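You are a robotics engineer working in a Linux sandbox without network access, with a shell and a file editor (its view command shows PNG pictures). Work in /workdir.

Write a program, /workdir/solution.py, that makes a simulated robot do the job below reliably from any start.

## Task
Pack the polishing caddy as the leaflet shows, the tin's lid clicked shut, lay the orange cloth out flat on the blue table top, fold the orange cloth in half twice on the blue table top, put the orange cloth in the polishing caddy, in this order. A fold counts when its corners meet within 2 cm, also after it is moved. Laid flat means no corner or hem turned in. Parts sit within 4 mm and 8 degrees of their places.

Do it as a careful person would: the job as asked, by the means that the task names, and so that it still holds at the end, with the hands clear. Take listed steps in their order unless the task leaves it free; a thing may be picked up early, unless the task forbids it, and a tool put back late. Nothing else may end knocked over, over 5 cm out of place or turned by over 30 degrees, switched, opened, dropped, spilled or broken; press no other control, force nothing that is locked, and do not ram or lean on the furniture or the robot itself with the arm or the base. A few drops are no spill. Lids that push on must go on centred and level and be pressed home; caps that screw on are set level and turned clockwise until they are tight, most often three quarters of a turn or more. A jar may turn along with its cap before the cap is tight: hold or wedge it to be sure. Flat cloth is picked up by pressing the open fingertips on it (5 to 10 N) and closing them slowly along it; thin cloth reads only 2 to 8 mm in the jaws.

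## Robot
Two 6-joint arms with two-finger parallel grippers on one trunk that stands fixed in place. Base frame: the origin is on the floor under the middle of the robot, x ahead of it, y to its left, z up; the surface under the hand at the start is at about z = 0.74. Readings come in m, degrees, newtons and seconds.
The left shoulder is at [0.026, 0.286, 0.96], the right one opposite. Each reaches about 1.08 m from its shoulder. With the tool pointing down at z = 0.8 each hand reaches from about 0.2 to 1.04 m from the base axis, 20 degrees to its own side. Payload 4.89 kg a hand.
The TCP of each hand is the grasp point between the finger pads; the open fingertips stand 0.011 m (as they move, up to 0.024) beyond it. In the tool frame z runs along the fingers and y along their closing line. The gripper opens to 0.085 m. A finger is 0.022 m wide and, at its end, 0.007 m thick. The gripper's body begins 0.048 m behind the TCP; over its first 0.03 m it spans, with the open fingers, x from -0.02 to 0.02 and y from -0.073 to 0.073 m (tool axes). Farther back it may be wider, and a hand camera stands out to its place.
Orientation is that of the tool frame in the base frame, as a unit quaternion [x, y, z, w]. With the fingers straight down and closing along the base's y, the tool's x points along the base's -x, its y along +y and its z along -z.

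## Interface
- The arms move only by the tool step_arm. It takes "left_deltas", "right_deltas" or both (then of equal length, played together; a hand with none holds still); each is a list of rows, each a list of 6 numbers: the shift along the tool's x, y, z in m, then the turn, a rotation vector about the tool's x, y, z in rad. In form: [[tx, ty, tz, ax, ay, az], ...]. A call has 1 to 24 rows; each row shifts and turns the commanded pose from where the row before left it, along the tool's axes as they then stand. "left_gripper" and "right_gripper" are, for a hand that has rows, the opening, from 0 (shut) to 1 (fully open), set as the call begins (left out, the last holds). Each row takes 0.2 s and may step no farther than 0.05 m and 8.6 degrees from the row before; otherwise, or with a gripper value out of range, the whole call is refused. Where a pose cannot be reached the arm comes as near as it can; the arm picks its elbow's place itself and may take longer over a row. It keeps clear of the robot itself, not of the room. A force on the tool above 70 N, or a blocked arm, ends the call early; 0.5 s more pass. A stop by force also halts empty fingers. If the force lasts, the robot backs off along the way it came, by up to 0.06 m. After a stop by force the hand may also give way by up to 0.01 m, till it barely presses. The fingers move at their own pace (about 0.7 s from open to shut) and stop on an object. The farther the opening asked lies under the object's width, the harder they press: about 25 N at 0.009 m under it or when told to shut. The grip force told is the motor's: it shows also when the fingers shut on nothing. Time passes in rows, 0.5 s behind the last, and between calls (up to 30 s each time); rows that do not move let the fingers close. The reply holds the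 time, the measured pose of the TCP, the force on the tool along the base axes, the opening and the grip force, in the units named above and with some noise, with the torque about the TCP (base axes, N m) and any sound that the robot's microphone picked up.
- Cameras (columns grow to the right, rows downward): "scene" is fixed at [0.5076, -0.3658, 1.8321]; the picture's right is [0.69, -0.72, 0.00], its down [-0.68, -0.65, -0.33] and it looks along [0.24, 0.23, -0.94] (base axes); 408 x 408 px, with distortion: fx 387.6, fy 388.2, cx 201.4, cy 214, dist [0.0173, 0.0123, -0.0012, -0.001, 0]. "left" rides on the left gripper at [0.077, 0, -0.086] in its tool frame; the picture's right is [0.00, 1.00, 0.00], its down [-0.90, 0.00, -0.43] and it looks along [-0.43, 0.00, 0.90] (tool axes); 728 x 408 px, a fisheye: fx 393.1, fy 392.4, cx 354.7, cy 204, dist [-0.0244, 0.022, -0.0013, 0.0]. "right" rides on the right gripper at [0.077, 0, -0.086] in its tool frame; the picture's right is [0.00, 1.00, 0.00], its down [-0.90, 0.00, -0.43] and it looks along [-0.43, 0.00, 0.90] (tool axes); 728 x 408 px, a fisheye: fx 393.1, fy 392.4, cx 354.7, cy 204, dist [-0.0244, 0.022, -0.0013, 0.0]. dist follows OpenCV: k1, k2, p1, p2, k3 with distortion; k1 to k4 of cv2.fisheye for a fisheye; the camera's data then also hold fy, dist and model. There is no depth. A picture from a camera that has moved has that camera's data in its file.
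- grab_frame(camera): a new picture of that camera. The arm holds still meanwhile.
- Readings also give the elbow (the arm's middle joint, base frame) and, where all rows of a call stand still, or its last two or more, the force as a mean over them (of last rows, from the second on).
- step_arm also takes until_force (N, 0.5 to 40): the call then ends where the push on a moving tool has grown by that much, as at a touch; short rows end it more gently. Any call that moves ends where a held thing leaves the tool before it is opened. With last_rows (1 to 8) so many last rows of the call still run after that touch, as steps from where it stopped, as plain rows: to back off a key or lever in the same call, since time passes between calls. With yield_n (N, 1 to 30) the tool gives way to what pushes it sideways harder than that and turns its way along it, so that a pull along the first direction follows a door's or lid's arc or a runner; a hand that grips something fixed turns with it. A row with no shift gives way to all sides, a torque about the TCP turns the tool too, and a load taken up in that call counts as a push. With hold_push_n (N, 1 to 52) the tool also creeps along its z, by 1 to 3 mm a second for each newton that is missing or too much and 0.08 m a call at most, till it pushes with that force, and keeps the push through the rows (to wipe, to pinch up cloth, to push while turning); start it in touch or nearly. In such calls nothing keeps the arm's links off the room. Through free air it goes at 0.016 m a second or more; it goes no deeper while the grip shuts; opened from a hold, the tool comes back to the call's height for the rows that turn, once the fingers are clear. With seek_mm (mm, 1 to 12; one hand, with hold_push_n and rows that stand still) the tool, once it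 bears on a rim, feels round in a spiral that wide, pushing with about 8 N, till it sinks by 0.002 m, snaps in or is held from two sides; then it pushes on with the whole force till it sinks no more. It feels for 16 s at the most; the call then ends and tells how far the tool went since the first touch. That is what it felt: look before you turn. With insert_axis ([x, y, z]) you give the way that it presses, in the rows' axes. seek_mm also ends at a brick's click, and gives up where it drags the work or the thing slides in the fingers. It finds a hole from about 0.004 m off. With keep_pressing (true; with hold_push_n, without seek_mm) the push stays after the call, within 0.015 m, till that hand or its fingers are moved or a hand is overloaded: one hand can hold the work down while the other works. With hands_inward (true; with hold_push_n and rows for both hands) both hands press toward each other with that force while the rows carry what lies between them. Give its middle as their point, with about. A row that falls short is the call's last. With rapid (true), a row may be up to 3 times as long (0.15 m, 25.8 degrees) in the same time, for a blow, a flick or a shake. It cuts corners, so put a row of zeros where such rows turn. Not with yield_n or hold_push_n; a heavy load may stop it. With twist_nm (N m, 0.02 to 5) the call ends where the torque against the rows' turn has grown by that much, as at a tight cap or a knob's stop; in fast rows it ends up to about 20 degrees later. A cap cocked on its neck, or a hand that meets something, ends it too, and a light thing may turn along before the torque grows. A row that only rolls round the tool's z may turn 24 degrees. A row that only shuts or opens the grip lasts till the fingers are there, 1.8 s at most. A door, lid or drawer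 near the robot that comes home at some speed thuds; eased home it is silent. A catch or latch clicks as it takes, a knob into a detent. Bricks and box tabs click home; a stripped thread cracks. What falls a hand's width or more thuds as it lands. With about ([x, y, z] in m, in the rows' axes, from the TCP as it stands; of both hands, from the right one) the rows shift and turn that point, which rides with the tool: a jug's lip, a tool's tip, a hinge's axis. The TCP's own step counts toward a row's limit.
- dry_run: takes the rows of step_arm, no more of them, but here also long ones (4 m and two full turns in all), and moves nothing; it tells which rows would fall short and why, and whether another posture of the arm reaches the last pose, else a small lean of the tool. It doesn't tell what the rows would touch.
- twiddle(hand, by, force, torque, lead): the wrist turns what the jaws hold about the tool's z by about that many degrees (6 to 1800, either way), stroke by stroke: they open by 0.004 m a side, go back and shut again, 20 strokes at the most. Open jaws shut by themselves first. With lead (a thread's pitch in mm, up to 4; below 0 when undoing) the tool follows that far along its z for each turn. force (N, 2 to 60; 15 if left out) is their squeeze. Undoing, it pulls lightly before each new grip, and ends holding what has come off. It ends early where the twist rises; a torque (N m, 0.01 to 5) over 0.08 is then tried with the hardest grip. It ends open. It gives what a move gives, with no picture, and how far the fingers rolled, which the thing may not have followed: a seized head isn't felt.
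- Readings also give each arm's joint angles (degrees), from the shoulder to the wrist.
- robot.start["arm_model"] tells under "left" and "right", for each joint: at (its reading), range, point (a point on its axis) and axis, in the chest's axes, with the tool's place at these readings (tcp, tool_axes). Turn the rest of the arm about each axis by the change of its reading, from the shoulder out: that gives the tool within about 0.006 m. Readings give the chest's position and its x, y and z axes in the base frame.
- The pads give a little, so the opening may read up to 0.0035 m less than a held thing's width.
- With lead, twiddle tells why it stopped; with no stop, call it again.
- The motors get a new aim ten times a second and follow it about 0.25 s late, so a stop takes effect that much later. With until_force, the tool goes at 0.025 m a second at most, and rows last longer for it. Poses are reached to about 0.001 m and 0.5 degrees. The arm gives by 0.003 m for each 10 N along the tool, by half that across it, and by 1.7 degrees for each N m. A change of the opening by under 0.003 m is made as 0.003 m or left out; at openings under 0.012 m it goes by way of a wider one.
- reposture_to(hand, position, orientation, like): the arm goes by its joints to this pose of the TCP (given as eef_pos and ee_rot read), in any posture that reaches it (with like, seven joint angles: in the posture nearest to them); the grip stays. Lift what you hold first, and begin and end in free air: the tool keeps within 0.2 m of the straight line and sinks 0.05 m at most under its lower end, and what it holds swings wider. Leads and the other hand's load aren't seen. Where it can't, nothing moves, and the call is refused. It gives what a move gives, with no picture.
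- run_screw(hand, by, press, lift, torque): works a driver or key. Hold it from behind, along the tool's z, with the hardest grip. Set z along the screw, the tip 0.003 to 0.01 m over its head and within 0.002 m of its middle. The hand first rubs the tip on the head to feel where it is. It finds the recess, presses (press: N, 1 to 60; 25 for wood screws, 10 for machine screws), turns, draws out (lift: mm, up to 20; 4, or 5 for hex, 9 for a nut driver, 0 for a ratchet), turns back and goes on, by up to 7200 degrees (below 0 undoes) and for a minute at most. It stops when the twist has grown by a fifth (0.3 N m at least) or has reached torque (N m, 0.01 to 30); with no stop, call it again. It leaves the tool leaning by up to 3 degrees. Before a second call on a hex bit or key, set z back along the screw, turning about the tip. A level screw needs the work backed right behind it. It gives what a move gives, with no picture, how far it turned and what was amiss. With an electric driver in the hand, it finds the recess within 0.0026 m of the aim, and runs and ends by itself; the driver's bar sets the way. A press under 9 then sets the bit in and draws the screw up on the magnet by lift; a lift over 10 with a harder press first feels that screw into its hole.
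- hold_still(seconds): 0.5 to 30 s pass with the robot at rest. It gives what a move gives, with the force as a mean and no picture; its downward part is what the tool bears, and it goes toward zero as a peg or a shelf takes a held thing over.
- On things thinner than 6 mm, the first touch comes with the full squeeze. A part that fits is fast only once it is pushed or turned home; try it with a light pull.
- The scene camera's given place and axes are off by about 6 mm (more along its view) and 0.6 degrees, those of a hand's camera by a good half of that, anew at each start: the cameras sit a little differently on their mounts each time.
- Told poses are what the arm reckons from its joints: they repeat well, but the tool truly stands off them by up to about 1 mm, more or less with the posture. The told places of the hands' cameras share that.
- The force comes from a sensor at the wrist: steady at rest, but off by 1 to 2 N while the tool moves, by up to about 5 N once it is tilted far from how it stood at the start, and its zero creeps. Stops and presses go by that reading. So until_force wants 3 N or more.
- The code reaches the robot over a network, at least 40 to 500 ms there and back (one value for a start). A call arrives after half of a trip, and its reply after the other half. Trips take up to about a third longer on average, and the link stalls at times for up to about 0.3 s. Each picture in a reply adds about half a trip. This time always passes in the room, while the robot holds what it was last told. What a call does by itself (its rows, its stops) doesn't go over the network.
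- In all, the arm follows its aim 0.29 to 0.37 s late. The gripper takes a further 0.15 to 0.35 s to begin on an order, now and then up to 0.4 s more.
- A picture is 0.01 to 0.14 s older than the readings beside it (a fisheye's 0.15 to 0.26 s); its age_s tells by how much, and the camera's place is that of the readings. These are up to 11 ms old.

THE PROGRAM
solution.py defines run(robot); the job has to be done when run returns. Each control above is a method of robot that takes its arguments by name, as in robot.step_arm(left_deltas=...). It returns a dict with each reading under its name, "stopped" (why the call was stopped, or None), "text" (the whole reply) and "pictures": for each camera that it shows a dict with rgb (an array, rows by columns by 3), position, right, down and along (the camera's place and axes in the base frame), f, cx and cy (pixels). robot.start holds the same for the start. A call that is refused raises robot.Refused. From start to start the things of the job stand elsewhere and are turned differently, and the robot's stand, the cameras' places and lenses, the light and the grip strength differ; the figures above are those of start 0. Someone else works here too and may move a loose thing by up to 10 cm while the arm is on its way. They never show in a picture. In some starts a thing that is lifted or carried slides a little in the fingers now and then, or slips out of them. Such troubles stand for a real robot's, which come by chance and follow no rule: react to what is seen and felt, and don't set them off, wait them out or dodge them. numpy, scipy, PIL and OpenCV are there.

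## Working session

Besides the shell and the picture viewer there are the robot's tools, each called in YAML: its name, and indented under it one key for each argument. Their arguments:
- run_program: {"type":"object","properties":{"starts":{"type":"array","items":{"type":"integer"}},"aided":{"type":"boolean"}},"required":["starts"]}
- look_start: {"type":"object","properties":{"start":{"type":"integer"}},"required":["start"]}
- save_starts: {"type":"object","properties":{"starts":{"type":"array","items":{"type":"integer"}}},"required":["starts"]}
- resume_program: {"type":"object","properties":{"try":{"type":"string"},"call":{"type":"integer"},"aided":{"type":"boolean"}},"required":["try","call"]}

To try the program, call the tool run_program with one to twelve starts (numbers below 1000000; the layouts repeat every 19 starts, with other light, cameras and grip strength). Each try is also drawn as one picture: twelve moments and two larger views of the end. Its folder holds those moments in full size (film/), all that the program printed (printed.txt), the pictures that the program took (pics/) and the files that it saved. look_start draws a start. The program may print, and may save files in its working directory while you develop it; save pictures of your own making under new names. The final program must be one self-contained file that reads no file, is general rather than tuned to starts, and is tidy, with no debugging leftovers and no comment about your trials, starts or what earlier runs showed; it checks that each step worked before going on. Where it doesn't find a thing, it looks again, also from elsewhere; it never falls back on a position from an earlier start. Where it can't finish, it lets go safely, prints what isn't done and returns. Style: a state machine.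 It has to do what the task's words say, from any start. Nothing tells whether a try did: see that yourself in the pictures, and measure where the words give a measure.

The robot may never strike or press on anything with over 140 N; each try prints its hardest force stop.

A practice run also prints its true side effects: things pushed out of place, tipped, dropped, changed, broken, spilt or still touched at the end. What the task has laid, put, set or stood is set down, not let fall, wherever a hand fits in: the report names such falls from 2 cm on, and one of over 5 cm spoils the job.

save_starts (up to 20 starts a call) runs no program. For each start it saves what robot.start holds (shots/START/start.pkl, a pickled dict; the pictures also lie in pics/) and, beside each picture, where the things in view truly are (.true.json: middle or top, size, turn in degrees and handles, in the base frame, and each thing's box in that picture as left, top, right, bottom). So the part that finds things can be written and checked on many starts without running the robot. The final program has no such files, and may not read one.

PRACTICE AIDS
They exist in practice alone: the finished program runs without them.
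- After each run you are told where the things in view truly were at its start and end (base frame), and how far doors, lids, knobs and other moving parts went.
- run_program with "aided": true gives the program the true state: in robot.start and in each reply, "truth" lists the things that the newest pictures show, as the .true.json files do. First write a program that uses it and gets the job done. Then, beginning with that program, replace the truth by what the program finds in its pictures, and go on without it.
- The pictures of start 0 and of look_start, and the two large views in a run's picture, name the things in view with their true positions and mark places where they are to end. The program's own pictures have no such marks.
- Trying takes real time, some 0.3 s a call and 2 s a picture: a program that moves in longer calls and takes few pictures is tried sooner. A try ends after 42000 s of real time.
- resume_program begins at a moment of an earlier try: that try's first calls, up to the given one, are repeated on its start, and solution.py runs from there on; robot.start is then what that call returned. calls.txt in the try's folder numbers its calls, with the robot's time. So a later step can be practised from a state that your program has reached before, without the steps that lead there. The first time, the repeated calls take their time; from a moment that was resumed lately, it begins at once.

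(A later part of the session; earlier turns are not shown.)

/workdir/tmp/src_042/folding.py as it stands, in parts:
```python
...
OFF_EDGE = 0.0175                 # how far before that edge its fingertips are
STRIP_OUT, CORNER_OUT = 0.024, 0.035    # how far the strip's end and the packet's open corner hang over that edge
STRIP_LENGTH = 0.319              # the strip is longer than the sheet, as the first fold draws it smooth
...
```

```bash
cd /workdir; cat tmp/chk42.py; cat tmp/ovu.py
```

```text
import numpy as np
from itertools import combinations
D = {
324: ([0.7,-0.377],5,[[0.619,-0.281],[0.68,-0.273],[0.73,-0.269],[0.775,-0.265]],[[0.617,-0.335,0.749],[0.611,-0.341,0.749],[0.621,-0.334,0.747],[0.622,-0.334,0.745]],[0.698,-0.407]),
325: ([0.623,-0.321],49,[[0.5,-0.305],[0.536,-0.26],[0.57,-0.222],[0.6,-0.187]],[[0.543,-0.356,0.749],[0.541,-0.358,0.747],[0.541,-0.354,0.747],[0.543,-0.353,0.745]],[0.648,-0.342]),
326: ([0.593,-0.404],-18,[[0.56,-0.281],[0.616,-0.301],[0.665,-0.316],[0.707,-0.331]],[[0.533,-0.354,0.75],[0.532,-0.35,0.748],[0.53,-0.345,0.747],[0.53,-0.349,0.745]],[0.586,-0.442]),
327: ([0.63,-0.284],142,[[0.622,-0.409],[0.573,-0.373],[0.532,-0.341],[0.497,-0.314]],[[0.629,-0.155,0.749],[0.625,-0.154,0.748],[0.626,-0.151,0.746],[0.63,-0.152,0.745]],[0.658,-0.256]),
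328: ([0.564,-0.451],170,[[0.614,-0.565],[0.557,-0.556],[0.505,-0.547],[0.462,-0.541]],[[0.504,-0.34,0.75],[0.5,-0.339,0.748],[0.501,-0.336,0.747],[0.504,-0.337,0.745]],[0.576,-0.415]),
329: ([0.648,-0.296],157,[[0.675,-0.419],[0.618,-0.396],[0.571,-0.378],[0.529,-0.361]],[[0.609,-0.172,0.749],[0.608,-0.171,0.748],[0.606,-0.172,0.746],[0.612,-0.172,0.745]],[0.667,-0.262]),
330: ([0.817,-0.272],93,[[0.718,-0.348],[0.714,-0.288],[0.71,-0.237],[0.707,-0.192]],[[0.896,-0.18,0.75],[0.898,-0.177,0.748],[0.902,-0.173,0.747],[0.903,-0.177,0.745]],[0.853,-0.273]),
331: ([0.797,-0.262],1,[[0.727,-0.158],[0.785,-0.156],[0.836,-0.156],[0.881,-0.157]],[[0.718,-0.221,0.75],[0.715,-0.221,0.748],[0.713,-0.219,0.747],[0.716,-0.218,0.745]],[0.796,-0.291]),
332: ([0.601,-0.446],-173,[[0.685,-0.54],[0.625,-0.548],[0.574,-0.555],[0.528,-0.561]],[[0.504,-0.348,0.749],[0.502,-0.353,0.748],[0.508,-0.352,0.747],[0.511,-0.351,0.745]],[0.6,-0.404]),
333: ([0.772,-0.531],123,[[0.723,-0.647],[0.69,-0.598],[0.662,-0.553],[0.637,-0.516]],[[0.815,-0.404,0.75],[0.815,-0.403,0.748],[0.818,-0.399,0.747],[0.82,-0.402,0.745]],[0.804,-0.508]),
334: ([0.806,-0.267],100,[[0.716,-0.354],[0.706,-0.295],[0.698,-0.245],[0.688,-0.2]],[[0.89,-0.167,0.75],[0.891,-0.161,0.749],[0.897,-0.17,0.747],[0.898,-0.171,0.745]],[0.848,-0.262]),
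335: ([0.69,-0.299],-76,[[0.777,-0.206],[0.789,-0.263],[0.802,-0.313],[0.812,-0.358]],[[0.591,-0.395,0.75],[0.596,-0.407,0.745],[0.593,-0.393,0.747],[0.596,-0.39,0.745]],[0.65,-0.307]),
}
W = np.array([[-.07,.1055],[-.01,.1055],[.041,.1055],[.0865,.1055]])
for s,(c,yaw,parts,cor,mid) in D.items():
    a=np.radians(yaw); R=np.array([[np.cos(a),-np.sin(a)],[np.sin(a),np.cos(a)]])
    loc=(np.array(parts)-c)@R
    cor=np.array(cor)
    g={f"{i}{j}":float(round(1000*np.linalg.norm(cor[i]-cor[j]),1)) for i,j in combinations(range(4),2)}
    print(s,"wells",np.round(1000*np.linalg.norm(loc-W,axis=1),1),"max gap",max(g.values()),g,"cloth mid",np.round(1000*((np.array(mid)-c)@R-[0,-.035])),"corner",np.round(1000*((cor[:,:2].mean(0)-c)@R-[0,-.035])))
"""rectified end pictures of an unaided run: ovu.py RUN CHK [which]"""
import sys,glob,json,cv2,numpy as np,types,io,contextlib
S=types.ModuleType('S'); exec(''.join(open(f'/workdir/src/{f}.py').read() for f in 'motion pack vision finders'.split()),S.__dict__)
G={}
with contextlib.redirect_stdout(io.StringIO()): exec(open(sys.argv[2]).read(),G)
def load(p):
    d=json.load(open(p[:-4]+'.json')); d['rgb']=cv2.imread(p)[...,::-1]; return S.View(d)
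def rect(v,m,label,cor=(),px=.00055,half=.125,yaw=0):
    n=int(2*half/px); u=np.linspace(-half,half,n); R=S.turn(yaw)
    g=np.stack([*np.meshgrid(u,-u),np.zeros((n,n))],-1)@R.T+[m[0],m[1],.747]
    im=np.ascontiguousarray((v.sample(v.rgb,g)*255).clip(0,255).astype(np.uint8)[...,::-1])
    for k,C in zip('ABCD',cor):
        q=(np.array(C)-[m[0],m[1],.747])@R; p=(int((q[0]+half)/px),int((half-q[1])/px)); cv2.circle(im,p,2,(255,0,0),-1); cv2.putText(im,k,(p[0]+4,p[1]),0,.4,(255,255,255),1)
    cv2.line(im,(n-60,n-10),(n-60+int(.02/px),n-10),(255,255,255),2); cv2.putText(im,label,(4,n-6),0,.5,(0,255,255),1); return im
ims=[]
for s,(c,yaw,parts,cor,mid) in G['D'].items():
    P=sorted(glob.glob(f'/workdir/runs/{sys.argv[1]}_start{s}/pics/*.png'))
    if len(sys.argv)>3:
        p=[p for p in P if 'left' in p][int(sys.argv[3])]; v=load(p); k=S.find_cloth([v],v.on_plane(np.array([[354.,150.]]),.74)[0]); ims.append(rect(v,k.corners.mean(0),f'{s} '+p[-12:-4])); continue
    p=[p for p in P if 'right' in p][-1]; d=np.mean(cor,0)[:2]-mid
    ims.append(rect(load(p),mid,f'{s}',cor,yaw=yaw+90*round((S.heading(d)-yaw+135)/90)))
cv2.imwrite('/workdir/tmp/m.png',np.vstack([np.hstack(ims[i:i+4]) for i in range(0,len(ims),4)]))
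```

```bash
cd /workdir && ls runs | grep '^042' ; timeout 100 python3 tmp/ovu.py 042 tmp/chk42.py | tail -20
```

```text
042_start324
042_start325
042_start326
042_start327
042_start328
042_start329
042_start330
042_start331
042_start332
042_start333
042_start334
042_start335
```

View /workdir/tmp/m.png

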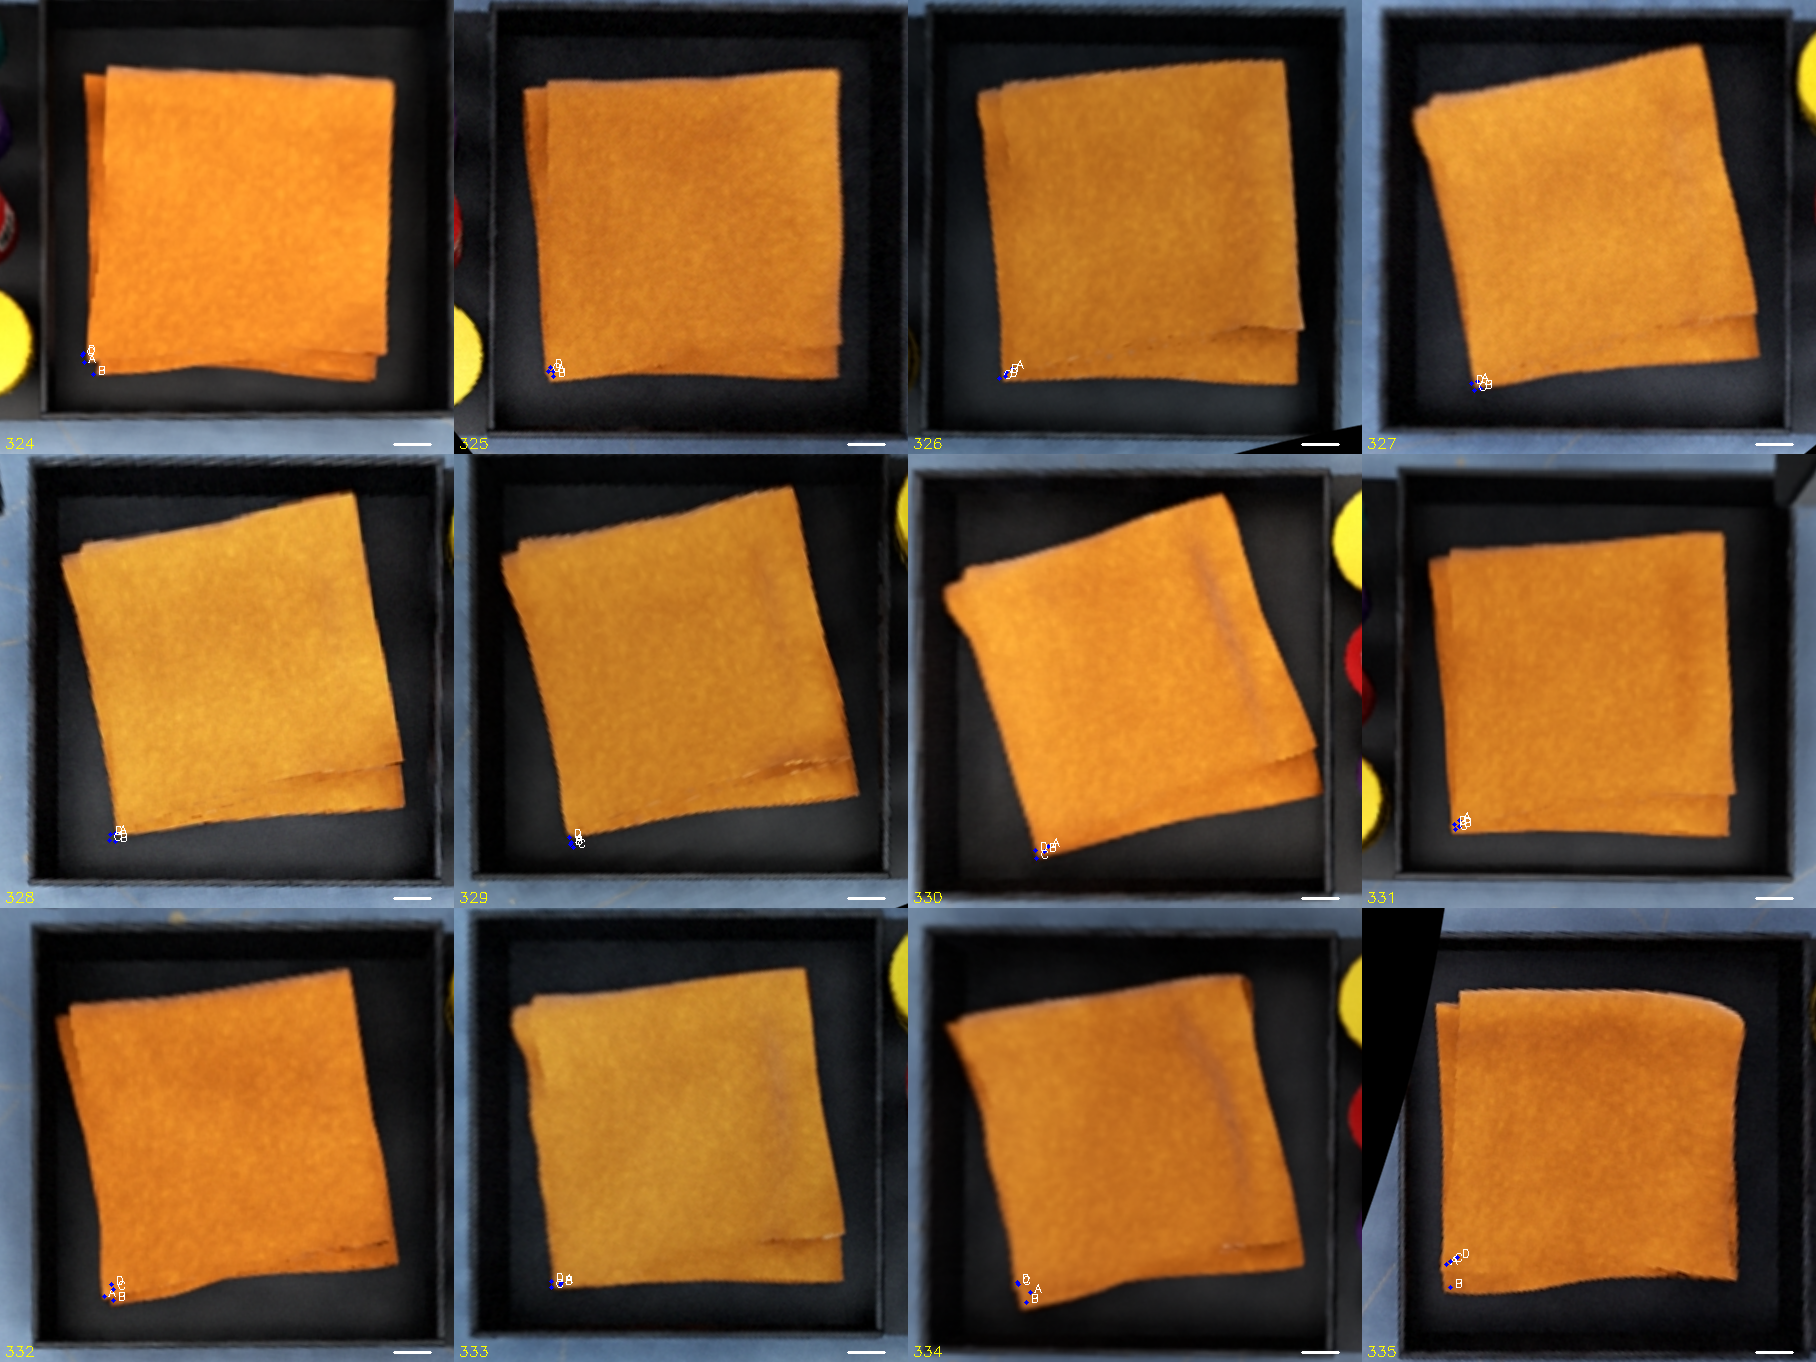

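```bash
cd /workdir && cat an27.py; echo ------; cat an26.py | head -60; echo ------; cat dev/e22.py
```

```text
"""run 045: offsets through fold 2, the crease roll, the swing and the lay"""
import sys,re,glob,ast,numpy as np,pickle
exec(open('an26.py').read().split('rows=[]')[0])
for d in sorted(glob.glob(f'runs/{sys.argv[1]}_start*'),key=lambda s:int(s.split('start')[1])):
    L=open(d+'/log.txt').read(); V=re.search(r'^VAR (.*)',L,re.M)[1]; out=[]
    m=re.search(r'== fold_again(.*?)-> ',L,re.S); G,K,O,E=order(ast.literal_eval(re.search(r'seen (\[\[.*?\]\])',m[1])[1]))
    for tag in ('fold_again','rolled','swing_packet','end'):
        c=last(d,tag)
        if c is None: out.append(' '*34); continue
        q=uv(c); C=np.array(c['own_corners']); gap=1000*max(np.linalg.norm(a-b) for a in C for b in C); s=f"{tag[:4]} A{q[0,0]:+3.0f},{q[0,1]:+3.0f} B{q[1,0]:+3.0f},{q[1,1]:+3.0f} g{gap:3.0f}"
        if tag in('fold_again','rolled'):
            g,k,o,e=order(np.array(c['corners'])*1000); s+=f" Dg{np.linalg.norm((g-C[3]*1000)[:2]):4.0f}/{g[2]-740:2.0f}"
        out.append(s)
    r=re.search(r'ROLLED len (\d+)',L)
    print(d[14:].ljust(4),re.sub(r"[{}' ]",'',V).ljust(26),f"seen {np.linalg.norm(G-O):3.0f}->{r[1] if r else '---'} |",' | '.join(out))
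------
"""packet outline after fold 2 (seen and true) against the offsets after the swing"""
import sys,re,glob,ast,numpy as np,pickle
def last(d,tag):
    P=sorted(glob.glob(f'{d}/p*_{tag}_*.pkl'),key=lambda s:int(re.search(r'/p(\d+)_',s)[1]))
    return pickle.load(open(P[-1],'rb'))['all']['orange cloth'] if P else None
def uv(c):
    C=np.array(c['own_corners']); w=C[:,:2].mean(0)-c['centre'][:2]; a=np.arctan2(w[1],w[0])+np.pi/4
    R=np.array([[np.cos(a),-np.sin(a)],[np.sin(a),np.cos(a)]]); return (C[:,:2]-C[3,:2])@R*1000
def order(P):
    P=np.array(P,float); n,f=np.split(P[np.argsort(P[:,0])],2); return [*n[np.argsort(n[:,1])],*f[np.argsort(f[:,1])]]
rows=[]
for run in sys.argv[1:]:
  for d in sorted(glob.glob(f'runs/{run}_start*'),key=lambda s:int(s.split('start')[1])):
    try: L=open(d+'/log.txt').read()
    except: continue
    m=re.search(r'== fold_again(.*?)-> ',L,re.S); c0,c1=last(d,'fold_again'),last(d,'swing_packet')
    if not m or c1 is None: continue
    G,K,O,E=order(ast.literal_eval(re.search(r'seen (\[\[.*?\]\])',m[1])[1])); g,k,o,e=order(np.array(c0['corners'])*1000); D=np.array(c0['own_corners'][3])*1000
    q0,q=uv(c0),uv(c1); n=lambda v:np.linalg.norm(v[:2]); own=np.array(c0['own_corners'])*1000-740
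    rows.append((q[1,0],f"{d[5:].replace('_start','/'):8} seen right {n(G-O):3.0f} left {n(K-E):3.0f} | true D-g {n(g-D):3.0f} gz {g[2]-740:2.0f} left {n(k-e):3.0f} kz {k[2]-740:2.0f} top {c0['top_z']*1000-740:2.0f} zA {own[0,2]:2.0f} zB {own[1,2]:2.0f} | f2 A{q0[0,0]:+3.0f} B{q0[1,0]:+3.0f} | sw A{q[0,0]:+3.0f} B{q[1,0]:+3.0f} pop {q[1,0]-q0[1,0]:+3.0f}"))
for _,r in sorted(rows): print(r)
------

# ---- cloth-only experiment
V={}
def dump(J,name):
    S=J.scene
    pickle.dump(dict(edge=S.edge,caddy=S.caddy,cloth=tuple(S.cloth),leaflet=S.leaflet,cameras=J.cameras,shape=J.shape,open_corner=J.open_corner,aim=J.arms.aim,state=name,calls=J.robot.calls),open(f'state_{name}_{J.robot.calls}.pkl','wb'))
def clear(J):
    A=J.arms; T=J.robot.T; P=sorted([np.array(T[n]['centre']) for n in PARTS if n in T],key=lambda p:-p[1]); lim=0.55
    for p in P:
        if p[0]>J.scene.edge+0.46 or p[1]>lim or A.reach['left'].spare(pose_at(at(p-Y*0.05,0.88)))<0.005: continue
        a=pose_at(at(p-Y*0.05,TABLE+0.006),90,back=TIP); b=shifted(a,Y*(lim+0.02-p[1])); b[0]=min(b[0],0.85)
        A.move(*[{'left':w} for w in (shifted(a,Z*0.11),a,b,shifted(b,Z*0.11))],grip=0.018,step=0.035)
    J.scene.parts={}; J.scene.packed=list(PARTS); J.scene.place_caddy(Fit(at(J.scene.caddy,TABLE),turn(J.scene.caddy[2]),1,99))

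def snap(J,tag,*cams):
    spy=J.robot; old=spy.state; spy.state=tag; J.arms.rest()
    for c in cams: spy.grab_frame(c)
    spy.cloth('   SNAP '+tag); spy.state=old
def page_turn(edge, near, far, last_tilt):
    """Waypoints on which both hands carry the strip's overhanging end over to its far end."""
    along, waypoints = unit((far - near).sum(0)), [{} for _ in range(25)]
    across = np.cross(Z, along)
    for hand, side, corner, goal, height in zip(("right", "left"), (1, -1), near, far, V['H']):
        start = np.array([edge - OFF_EDGE, corner[1] + side * 0.018, TABLE + 0.008])
        beyond, inset = (start - goal) @ along + CLOTH + 0.013 - 0.0035 * side + V.get('short',0)*(side>0), (start - corner) @ across - 0.004 * (side > 0)
        end = at(goal - along * beyond + across * inset, TABLE + 0.014)
        for waypoint, t in zip(waypoints, np.linspace(0, 1, len(waypoints))):
            bearing = side * (BEARING + (180 - 2 * BEARING) * t)
            share = 0.25 * (1 - np.cos(np.pi * t)) + 0.5 * t
            rise = np.interp(share, [0, 0.1, 0.25, 0.5, 0.65, 0.8, 0.92, 1], [0, 0.3, 0.6, 1, 0.865, 0.62, 0.335, 0])
            tip = start + (end - start) * share + (Z * height + across * side * 0.002) * rise
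            waypoint[hand] = slanted(tip, bearing, TILT + (last_tilt - TILT) * t, bearing + 90 - side * 180 * t)
    return waypoints

ROLLS=dict(R1=dict(inward=0.014,across=0,path=[(0,0.024),(1,0.007)]),
           R2=dict(inward=0.014,across=0,path=[(0,0.026),(0.2,0.020),(0.8,0.014),(1,0.007)]),
           R3=dict(inward=0.024,across=0,path=[(0,0.026),(0.2,0.019),(0.8,0.012),(1,0.007)]))
def edge_of(J):
    c=J.scene.cloth.corners; k=int(np.argmin(norm(c-J.open_corner))); o=c[k]; g,e=sorted((c[k-1],c[(k+1)%4]),key=lambda p:p[0])
    return o,g,e
def roll(J,name):
    R=ROLLS[name]; arms=J.arms; o,g,e=edge_of(J); u=unit(flat(o-g)); inward=np.cross(Z,u); t=max(0.0,0.161-norm(o-g))
    p=g+u*0.007+inward*R['inward']; log('ROLL',name,mm(g[:2]),'len',round(1000*norm(o-g)),'travel',round(1000*t))
    way=[pose_at(at(p-u*t*s,TABLE+h),heading(u)+90,back=TIP) for s,h in R['path']]
    J.hop({'left':shifted(way[0],Z*0.02)},0.0)
    arms.go({'left':way[0]}); arms.rest(); push=float(max(1.0,6+arms.force('left')[2]))
    arms.go(*[{'left':w} for w in way+way[-1:]],step=0.005)
    arms.stay(['left'],3,hold_push_n=push)
    arms.nudge(['left'],Z*0.05,step=0.015)
def stroke(J):
    arms=J.arms; o,g,e=edge_of(J); u=unit(flat(o-g)); inward=np.cross(Z,u)
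    way=[pose_at(at(o-u*a+inward*0.03,TABLE+h),heading(u)+90,back=TIP) for a,h in ((0.008,0.024),(0.014,0.015),(0.04,0.009))]
    J.hop({'left':shifted(way[0],Z*0.02)},0.0)
    arms.go({'left':way[0]}); arms.rest(); push=float(max(1.0,4+arms.force('left')[2]))
    arms.go(*[{'left':w} for w in way+way[-1:]],step=0.005)
    arms.stay(['left'],3,hold_push_n=push)
    arms.nudge(['left'],Z*0.05,step=0.015)
_swing=Job.swing_packet
def swing_packet(J):
    if V['T'] and not V.get('done'):
        V['done']=1; J.robot.state='rolled'; c=J.scene.cloth.corners
        stroke(J) if V['T']=='T2' else roll(J,V['T'])
        state=J.inspect_cloth(c.mean(0),0.34,90); o,g,e=edge_of(J); log('ROLLED len',round(1000*norm(o-g)))
        return state
    return _swing(J)
def end(J):
    over={"right": overlook(on_caddy(J.scene.caddy,[0,TRAY,TABLE]), 0.26, 0)}
    J.park('left'); J.hop(over); J.robot.state='end'; cloth=find_cloth([J.look('right')],J.scene.caddy); J.robot.cloth('   END')
Job.check_all=end; Job.swing_packet=swing_packet
def play(J,state):
    for _ in range(13):
        state=getattr(J,state)()
        if state is None or state=='spread' and J.spreads: break
def run(robot):
    k=KEYS[round(float(robot.start['pictures']['scene']['position'].sum()),4)]; V.update(VARS[k]); log('VAR',V); globals().update(V.get('G',{}))
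    spy=Spy(robot); J=spy.job=Job(spy); S=J.scene
    J.cameras={h:{a:np.array(b) for a,b in c.items()} for h,c in CAMS[k].items()}; S.edge=0.46; S.caddy=np.array([0.789,-0.351,21.]); S.leaflet=np.array(LEAFLET)
    C=np.array(spy.T['orange cloth']['corners']); S.cloth=Cloth(C,C,.06,True)
    clear(J); play(J,'inspect_cloth')
```

```bash
cd /workdir && python3 an26.py 043 044 045 036 2>&1 | cut -c1-170; echo; python3 an27.py 045 | cut -c1-220
```

```text
036/111  seen right 191 left 158 | true D-g 137 gz 14 left 146 kz 15 top 31 zA 21 zB 20 | f2 A-10 B-107 | sw A -5 B-102 pop  +5
036/225  seen right 167 left 157 | true D-g 141 gz 11 left 150 kz 11 top 31 zA  9 zB 19 | f2 A +5 B-20 | sw A+11 B-19 pop  +1
036/92   seen right 164 left 155 | true D-g 139 gz  1 left 146 kz 21 top 23 zA  9 zB 12 | f2 A +7 B -1 | sw A-26 B -7 pop  -6
045/16   seen right 156 left 157 | true D-g 155 gz  7 left 153 kz 23 top 23 zA  8 zB  4 | f2 A -3 B -6 | sw A -3 B -6 pop  +1
036/35   seen right 162 left 170 | true D-g 156 gz  2 left 157 kz 22 top 23 zA  6 zB  5 | f2 A -6 B -6 | sw A -6 B -5 pop  +1
045/130  seen right 153 left 153 | true D-g 151 gz 15 left 157 kz 10 top 27 zA  6 zB  4 | f2 A -4 B -6 | sw A -5 B -4 pop  +2
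036/73   seen right 163 left 168 | true D-g 154 gz  8 left 158 kz 21 top 22 zA  6 zB  4 | f2 A -4 B -4 | sw A -4 B -3 pop  +0
043/16   seen right 151 left 158 | true D-g 156 gz  6 left 152 kz 25 top 27 zA  6 zB  4 | f2 A -1 B -2 | sw A -2 B -3 pop  -0
044/73   seen right 152 left 156 | true D-g 152 gz 13 left 149 kz 26 top 26 zA  6 zB  4 | f2 A +0 B +0 | sw A -1 B -1 pop  -1
043/130  seen right 155 left 156 | true D-g 154 gz 10 left 151 kz 25 top 25 zA  6 zB  4 | f2 A -1 B -1 | sw A -1 B -1 pop  -0
043/73   seen right 152 left 152 | true D-g 152 gz 13 left 156 kz 14 top 28 zA  6 zB  3 | f2 A -1 B -0 | sw A -3 B -0 pop  -0
044/92   seen right 154 left 157 | true D-g 155 gz  7 left 152 kz 23 top 23 zA  6 zB  4 | f2 A -0 B -1 | sw A -2 B -0 pop  +1
044/130  seen right 154 left 152 | true D-g 155 gz  6 left 149 kz 24 top 24 zA  5 zB  4 | f2 A -0 B -1 | sw A -1 B +0 pop  +1
045/73   seen right 154 left 151 | true D-g 151 gz 14 left 145 kz 26 top 27 zA  7 zB  4 | f2 A -1 B -4 | sw A -0 B +0 pop  +4
043/225  seen right 153 left 152 | true D-g 149 gz 16 left 148 kz 26 top 28 zA  5 zB  4 | f2 A +3 B +2 | sw A +3 B +1 pop  -1
044/16   seen right 153 left 154 | true D-g 149 gz 15 left 148 kz 28 top 28 zA  5 zB  4 | f2 A +4 B +2 | sw A +4 B +2 pop  +0
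045/168  seen right 151 left 158 | true D-g 146 gz 18 left 151 kz 27 top 27 zA  6 zB  4 | f2 A +3 B +2 | sw A -1 B +2 pop  +1
043/187  seen right 152 left 158 | true D-g 151 gz 15 left 152 kz 24 top 24 zA  5 zB  3 | f2 A +2 B +4 | sw A +1 B +3 pop  -1
045/187  seen right 154 left 161 | true D-g 152 gz 13 left 158 kz 24 top 24 zA  6 zB  4 | f2 A +1 B +3 | sw A -1 B +4 pop  +1
045/54   seen right 146 left 145 | true D-g 142 gz 19 left 154 kz 12 top 26 zA  5 zB  4 | f2 A +2 B +1 | sw A -1 B +4 pop  +3
043/149  seen right 152 left 153 | true D-g 149 gz 15 left 149 kz 25 top 25 zA  6 zB  4 | f2 A +7 B +5 | sw A +6 B +4 pop  -1
044/111  seen right 153 left 154 | true D-g 149 gz 16 left 148 kz 27 top 27 zA  6 zB  4 | f2 A +6 B +6 | sw A +5 B +5 pop  -0
045/149  seen right 153 left 147 | true D-g 147 gz 16 left 145 kz 15 top 29 zA  6 zB  4 | f2 A +8 B +5 | sw A +3 B +6 pop  +1
045/92   seen right 153 left 150 | true D-g 144 gz 19 left 147 kz 12 top 26 zA  6 zB  4 | f2 A +4 B +6 | sw A +1 B +7 pop  +1
043/206  seen right 142 left 147 | true D-g 141 gz  1 left 153 kz 16 top 27 zA  5 zB  9 | f2 A -4 B -8 | sw A +5 B +8 pop +16
045/111  seen right 156 left 149 | true D-g 141 gz  4 left 144 kz 27 top 27 zA  5 zB  4 | f2 A+10 B +9 | sw A +6 B +8 pop  -1
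045/225  seen right 153 left 148 | true D-g 143 gz 16 left 145 kz 26 top 40 zA  6 zB  3 | f2 A +7 B +8 | sw A +7 B+10 pop  +2
043/111  seen right 146 left 150 | true D-g 140 gz  1 left 146 kz 14 top 26 zA  6 zB  9 | f2 A -3 B -7 | sw A +5 B+11 pop +18
044/149  seen right 148 left 146 | true D-g 138 gz  1 left 149 kz 24 top 35 zA  6 zB  4 | f2 A+10 B+12 | sw A +8 B+11 pop  -1
044/54   seen right 150 left 148 | true D-g 140 gz  1 left 146 kz 13 top 28 zA  4 zB  2 | f2 A+11 B+12 | sw A+10 B+11 pop  -0
044/168  seen right 144 left 143 | true D-g 142 gz 16 left 145 kz 27 top 38 zA  5 zB  7 | f2 A -4 B -8 | sw A +6 B+11 pop +20
036/130  seen right 151 left 162 | true D-g 142 gz  2 left 154 kz 13 top 29 zA  7 zB 14 | f2 A -1 B -1 | sw A +8 B+12 pop +13
036/54   seen right 169 left 167 | true D-g 140 gz  1 left 141 kz  8 top 40 zA  4 zB  5 | f2 A+12 B+11 | sw A+12 B+12 pop  +1
036/149  seen right 151 left 166 | true D-g 124 gz 16 left 144 kz  8 top 41 zA  1 zB  6 | f2 A+19 B +7 | sw A+23 B+13 pop  +6
045/206  seen right 141 left 155 | true D-g 142 gz  1 left 151 kz 16 top 25 zA  4 zB  6 | f2 A -2 B -9 | sw A +5 B+14 pop +23
043/92   seen right 156 left 151 | true D-g 138 gz  4 left 147 kz 15 top 28 zA  4 zB  2 | f2 A+15 B+15 | sw A+14 B+15 pop  +0
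043/35   seen right 153 left 143 | true D-g 141 gz  1 left 142 kz 27 top 38 zA  4 zB  2 | f2 A+10 B+15 | sw A +9 B+15 pop  +0
044/225  seen right 145 left 154 | true D-g 141 gz  1 left 153 kz 12 top 22 zA  6 zB  5 | f2 A +3 B +2 | sw A+12 B+16 pop +13
044/187  seen right 140 left 152 | true D-g 142 gz  1 left 146 kz 14 top 26 zA 11 zB  9 | f2 A +0 B +1 | sw A +6 B+19 pop +18
044/206  seen right 137 left 136 | true D-g 142 gz  1 left 133 kz 16 top 41 zA  8 zB 10 | f2 A +2 B -1 | sw A +9 B+19 pop +20
043/54   seen right 150 left 142 | true D-g 140 gz  1 left 148 kz  6 top 32 zA  2 zB  2 | f2 A+10 B +9 | sw A+20 B+20 pop +11
043/168  seen right 144 left 156 | true D-g 140 gz  1 left 151 kz 18 top 24 zA  5 zB  6 | f2 A +9 B +8 | sw A+19 B+20 pop +13
036/168  seen right 155 left 165 | true D-g 142 gz  1 left 148 kz 23 top 32 zA  9 zB  7 | f2 A +6 B +7 | sw A+11 B+21 pop +13
036/206  seen right 158 left 162 | true D-g 141 gz  1 left 148 kz 23 top 34 zA  4 zB  6 | f2 A +4 B +2 | sw A+15 B+21 pop +19
045/35   seen right 150 left 155 | true D-g 141 gz  1 left 148 kz 17 top 22 zA 15 zB 10 | f2 A +8 B +5 | sw A +5 B+21 pop +17
044/35   seen right 143 left 141 | true D-g 141 gz  1 left 143 kz  4 top 32 zA  8 zB  7 | f2 A +4 B +3 | sw A+10 B+22 pop +19
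036/187  seen right 160 left 161 | true D-g 140 gz  1 left 152 kz 16 top 23 zA  8 zB  8 | f2 A +4 B +5 | sw A+10 B+25 pop +21

16   H:(0.135,0.135),T:R1       seen 156->156 | fold A -3, -6 B -6,-10 g 12 Dg 155/ 7 | roll A -3, -6 B -6,-10 g 12 Dg 155/ 2 | swin A -3, -7 B -6,-10 g 11 | end A -5, +1 B -3, +0 g  9
35   H:(0.135,0.135),T:R2       seen 150->162 | fold A +8,-10 B +5,-15 g 19 Dg 141/ 1 | roll A +5,-16 B+22,-10 g 24 Dg 140/ 1 | swin A +5,-15 B+21, -8 g 23 | end A +4,-12 B+22, -4 g 22
54   H:(0.135,0.135),T:R3       seen 146->155 | fold A +2, -6 B +1, -9 g 10 Dg 142/19 | roll A +0, -9 B +2, -9 g 10 Dg 152/ 8 | swin A -1, -8 B +4, -7 g  9 | end A -2, -5 B +5, -1 g  8
73   H:(0.135,0.135),T:T2       seen 154->153 | fold A -1, -7 B -4,-12 g 13 Dg 151/14 | roll A -0, -7 B -1,-12 g 13 Dg 152/13 | swin A -0, -7 B +0,-11 g 11 | end A -3, -2 B +2, -3 g  6
92   H:(0.135,0.135),T:R1       seen 153->159 | fold A +4, -1 B +6, -2 g  7 Dg 144/19 | roll A +0, -5 B +6, -2 g  7 Dg 153/ 7 | swin A +1, -6 B +7, -2 g  7 | end A -3, -2 B +6, +2 g 10
111  H:(0.135,0.135),T:R2       seen 156->158 | fold A+10, -2 B +9, -5 g 11 Dg 141/ 4 | roll A +8, -4 B +9, -5 g 11 Dg 147/11 | swin A +6, -5 B +8, -4 g 10 | end A +3, +1 B +9, +5 g 11
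130  H:(0.135,0.135),T:R3       seen 153->153 | fold A -4, -8 B -6,-13 g 14 Dg 151/15 | roll A -4, -9 B -4,-12 g 13 Dg 155/ 4 | swin A -5,-10 B -4,-11 g 12 | end A -5, -7 B +1, -5 g 10
149  H:(0.12,0.13),T:R2         seen 153->153 | fold A +8, -5 B +5, -9 g 11 Dg 147/16 | roll A +4, -9 B +5, -9 g 11 Dg 150/ 9 | swin A +3,-10 B +6, -9 g 11 | end A -2, -5 B +5, -1 g  8
168  H:(0.12,0.13),T:R1         seen 151->155 | fold A +3, -2 B +2, -5 g  9 Dg 146/18 | roll A -1, -7 B +2, -5 g  9 Dg 154/ 7 | swin A -1, -7 B +2, -5 g  9 | end A -3, +1 B +3, +6 g  8
187  H:(0.12,0.13),T:R3         seen 154->154 | fold A +1, +2 B +3, +2 g 12 Dg 152/13 | roll A -1, +1 B +3, +2 g 12 Dg 154/ 6 | swin A -1, -0 B +4, +3 g 13 | end A -1, +8 B +4,+13 g 15
206  H:(0.135,0.135),T:None,short:0.009 seen 141->--- | fold A -2, -9 B -9,-16 g 19 Dg 142/ 1 |                                    | swin A +5, -8 B+14, -7 g 16 | end A +1, -6 B+12, -5 g 14
225  H:(0.12,0.13),T:T2         seen 153->155 | fold A +7, -4 B +8, -6 g 10 Dg 143/16 | roll A +8, -4 B+10, -5 g 11 Dg 143/16 | swin A +7, -3 B+10, -4 g 11 | end A +4, +2 B+10, +3 g 10
```

```bash
cd /workdir && sed -i 's/^STRIP_OUT, CORNER_OUT = 0.024, 0.035 /STRIP_OUT, CORNER_OUT = 0.022, 0.035 /' src/folding.py && ./build.sh && diff solution.py tmp/solution_042.py; cp solution.py tmp/solution_046.py; rm -rf tmp/src_046; cp -r src tmp/src_046; cat tmp/simall.sh; timeout 200 tmp/simall.sh 2>&1 | tail -25
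```

```text
 1788 11413 91133 solution.py
1311c1311
< STRIP_OUT, CORNER_OUT = 0.022, 0.035    # how far the strip's end and the packet's open corner hang over that edge
---
> STRIP_OUT, CORNER_OUT = 0.024, 0.035    # how far the strip's end and the packet's open corner hang over that edge
#!/bin/sh
cd /workdir; seq 0 18 | xargs -P 2 -n 10 python3 dev/sim.py > tmp/sim.out 2>&1
grep -a "^[0-9]" tmp/sim.out | sed 's/\(fetch[LR]*[-0-9]*\|insert\|set_do\|check_\)\(([0-9.]*s)\)\? //g' | sort -n | cut -c1-200 | head -30; grep -a "Error\|Trouble" tmp/sim.out | cut -c1-200 | head -5
0 edge 0.51 t 417 pics 44 (np.float64(0.016), 'fetch', 'right') [] inspec spread fold_o pull_s fold_a swing_ take_p carry_ lay_pa[90,-182,58,55,40]m9
1 edge 0.46 t 431 pics 47 (np.float64(0.017), 'fetch', 'right') [] inspec spread fold_o pull_s fold_a swing_ take_p carry_ lay_pa[-90,-70,58,55,40]m12
2 edge 0.31 t 410 pics 44 (np.float64(0.016), 'fetch', 'right') [] inspec spread fold_o pull_s fold_a swing_ take_p carry_ lay_pa[-90,-26,58,55,40]m12
3 edge 0.36 t 408 pics 44 (np.float64(0.013), 'fetch', 'right') [] inspec spread fold_o pull_s fold_a swing_ take_p carry_ lay_pa[-90,-93,58,55,40]m12
4 edge 0.31 t 445 pics 47 (np.float64(0.02), 'fetch', 'right') [] inspec spread fold_o pull_s fold_a swing_ take_p carry_ lay_pa[-90,-113,58,55,40]m29
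5 edge 0.36 t 421 pics 44 (np.float64(0.015), 'fetch', 'right') [] inspec spread fold_o pull_s fold_a swing_ take_p carry_ lay_pa[-90,-85,58,55,40]m47
6 edge 0.31 t 420 pics 44 (np.float64(0.014), 'fetch', 'right') [] inspec spread fold_o pull_s fold_a swing_ take_p carry_ lay_pa[-90,-98,58,55,40]m47
7 edge 0.51 t 444 pics 47 (np.float64(0.014), 'fetch', 'right') [] inspec spread fold_o pull_s fold_a swing_ take_p carry_ lay_pa[90,-154,58,55,40]m18
8 edge 0.51 t 382 pics 41 (np.float64(0.017), 'fetch', 'right') [] inspec spread fold_o pull_s fold_a swing_ take_p carry_ lay_pa[-90,-74,58,55,40]m12
9 edge 0.36 t 424 pics 44 (np.float64(0.013), 'fetch', 'right') [] inspec spread fold_o pull_s fold_a swing_ take_p carry_ lay_pa[-90,-68,58,55,40]m47
10 edge 0.46 t 418 pics 44 (np.float64(0.012), 'fetch', 'right') [] inspec spread fold_o pull_s fold_a swing_ take_p carry_ lay_pa[-90,-132,58,55,40]m28
11 edge 0.51 t 493 pics 53 (np.float64(0.015), 'check_all', 'right') [] inspec spread fold_o pull_s fold_a swing_ take_p carry_ lay_pa[90,-156,58,55,40]m26
12 edge 0.41 t 408 pics 44 (np.float64(0.01), 'insert', 'right') [] inspec spread fold_o pull_s fold_a swing_ take_p carry_ lay_pa[-90,29,58,55,40]m21
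13 edge 0.46 t 408 pics 44 (np.float64(0.013), 'fetch', 'right') [] inspec spread fold_o pull_s fold_a swing_ take_p carry_ lay_pa[-90,-84,58,55,40]m12
14 edge 0.46 t 433 pics 47 (np.float64(0.015), 'fetch', 'right') [] inspec spread fold_o pull_s fold_a swing_ take_p carry_ lay_pa[-90,-92,58,55,40]m12
15 edge 0.41 t 434 pics 47 (np.float64(0.016), 'fetch', 'right') [] inspec spread fold_o pull_s fold_a swing_ take_p carry_ lay_pa[-90,-108,58,55,40]m12
16 edge 0.46 t 439 pics 47 (np.float64(0.013), 'fetch', 'right') [] inspec spread fold_o pull_s fold_a swing_ take_p carry_ lay_pa[-90,-54,58,55,40]m12
17 edge 0.41 t 419 pics 44 (np.float64(0.021), 'fetch', 'right') [] inspec spread fold_o pull_s fold_a swing_ take_p carry_ lay_pa[-90,-89,58,55,40]m47
18 edge 0.41 t 434 pics 47 (np.float64(0.015), 'fetch', 'right') [] inspec spread fold_o pull_s fold_a swing_ take_p carry_ lay_pa[-90,-100,58,55,40]m12
```

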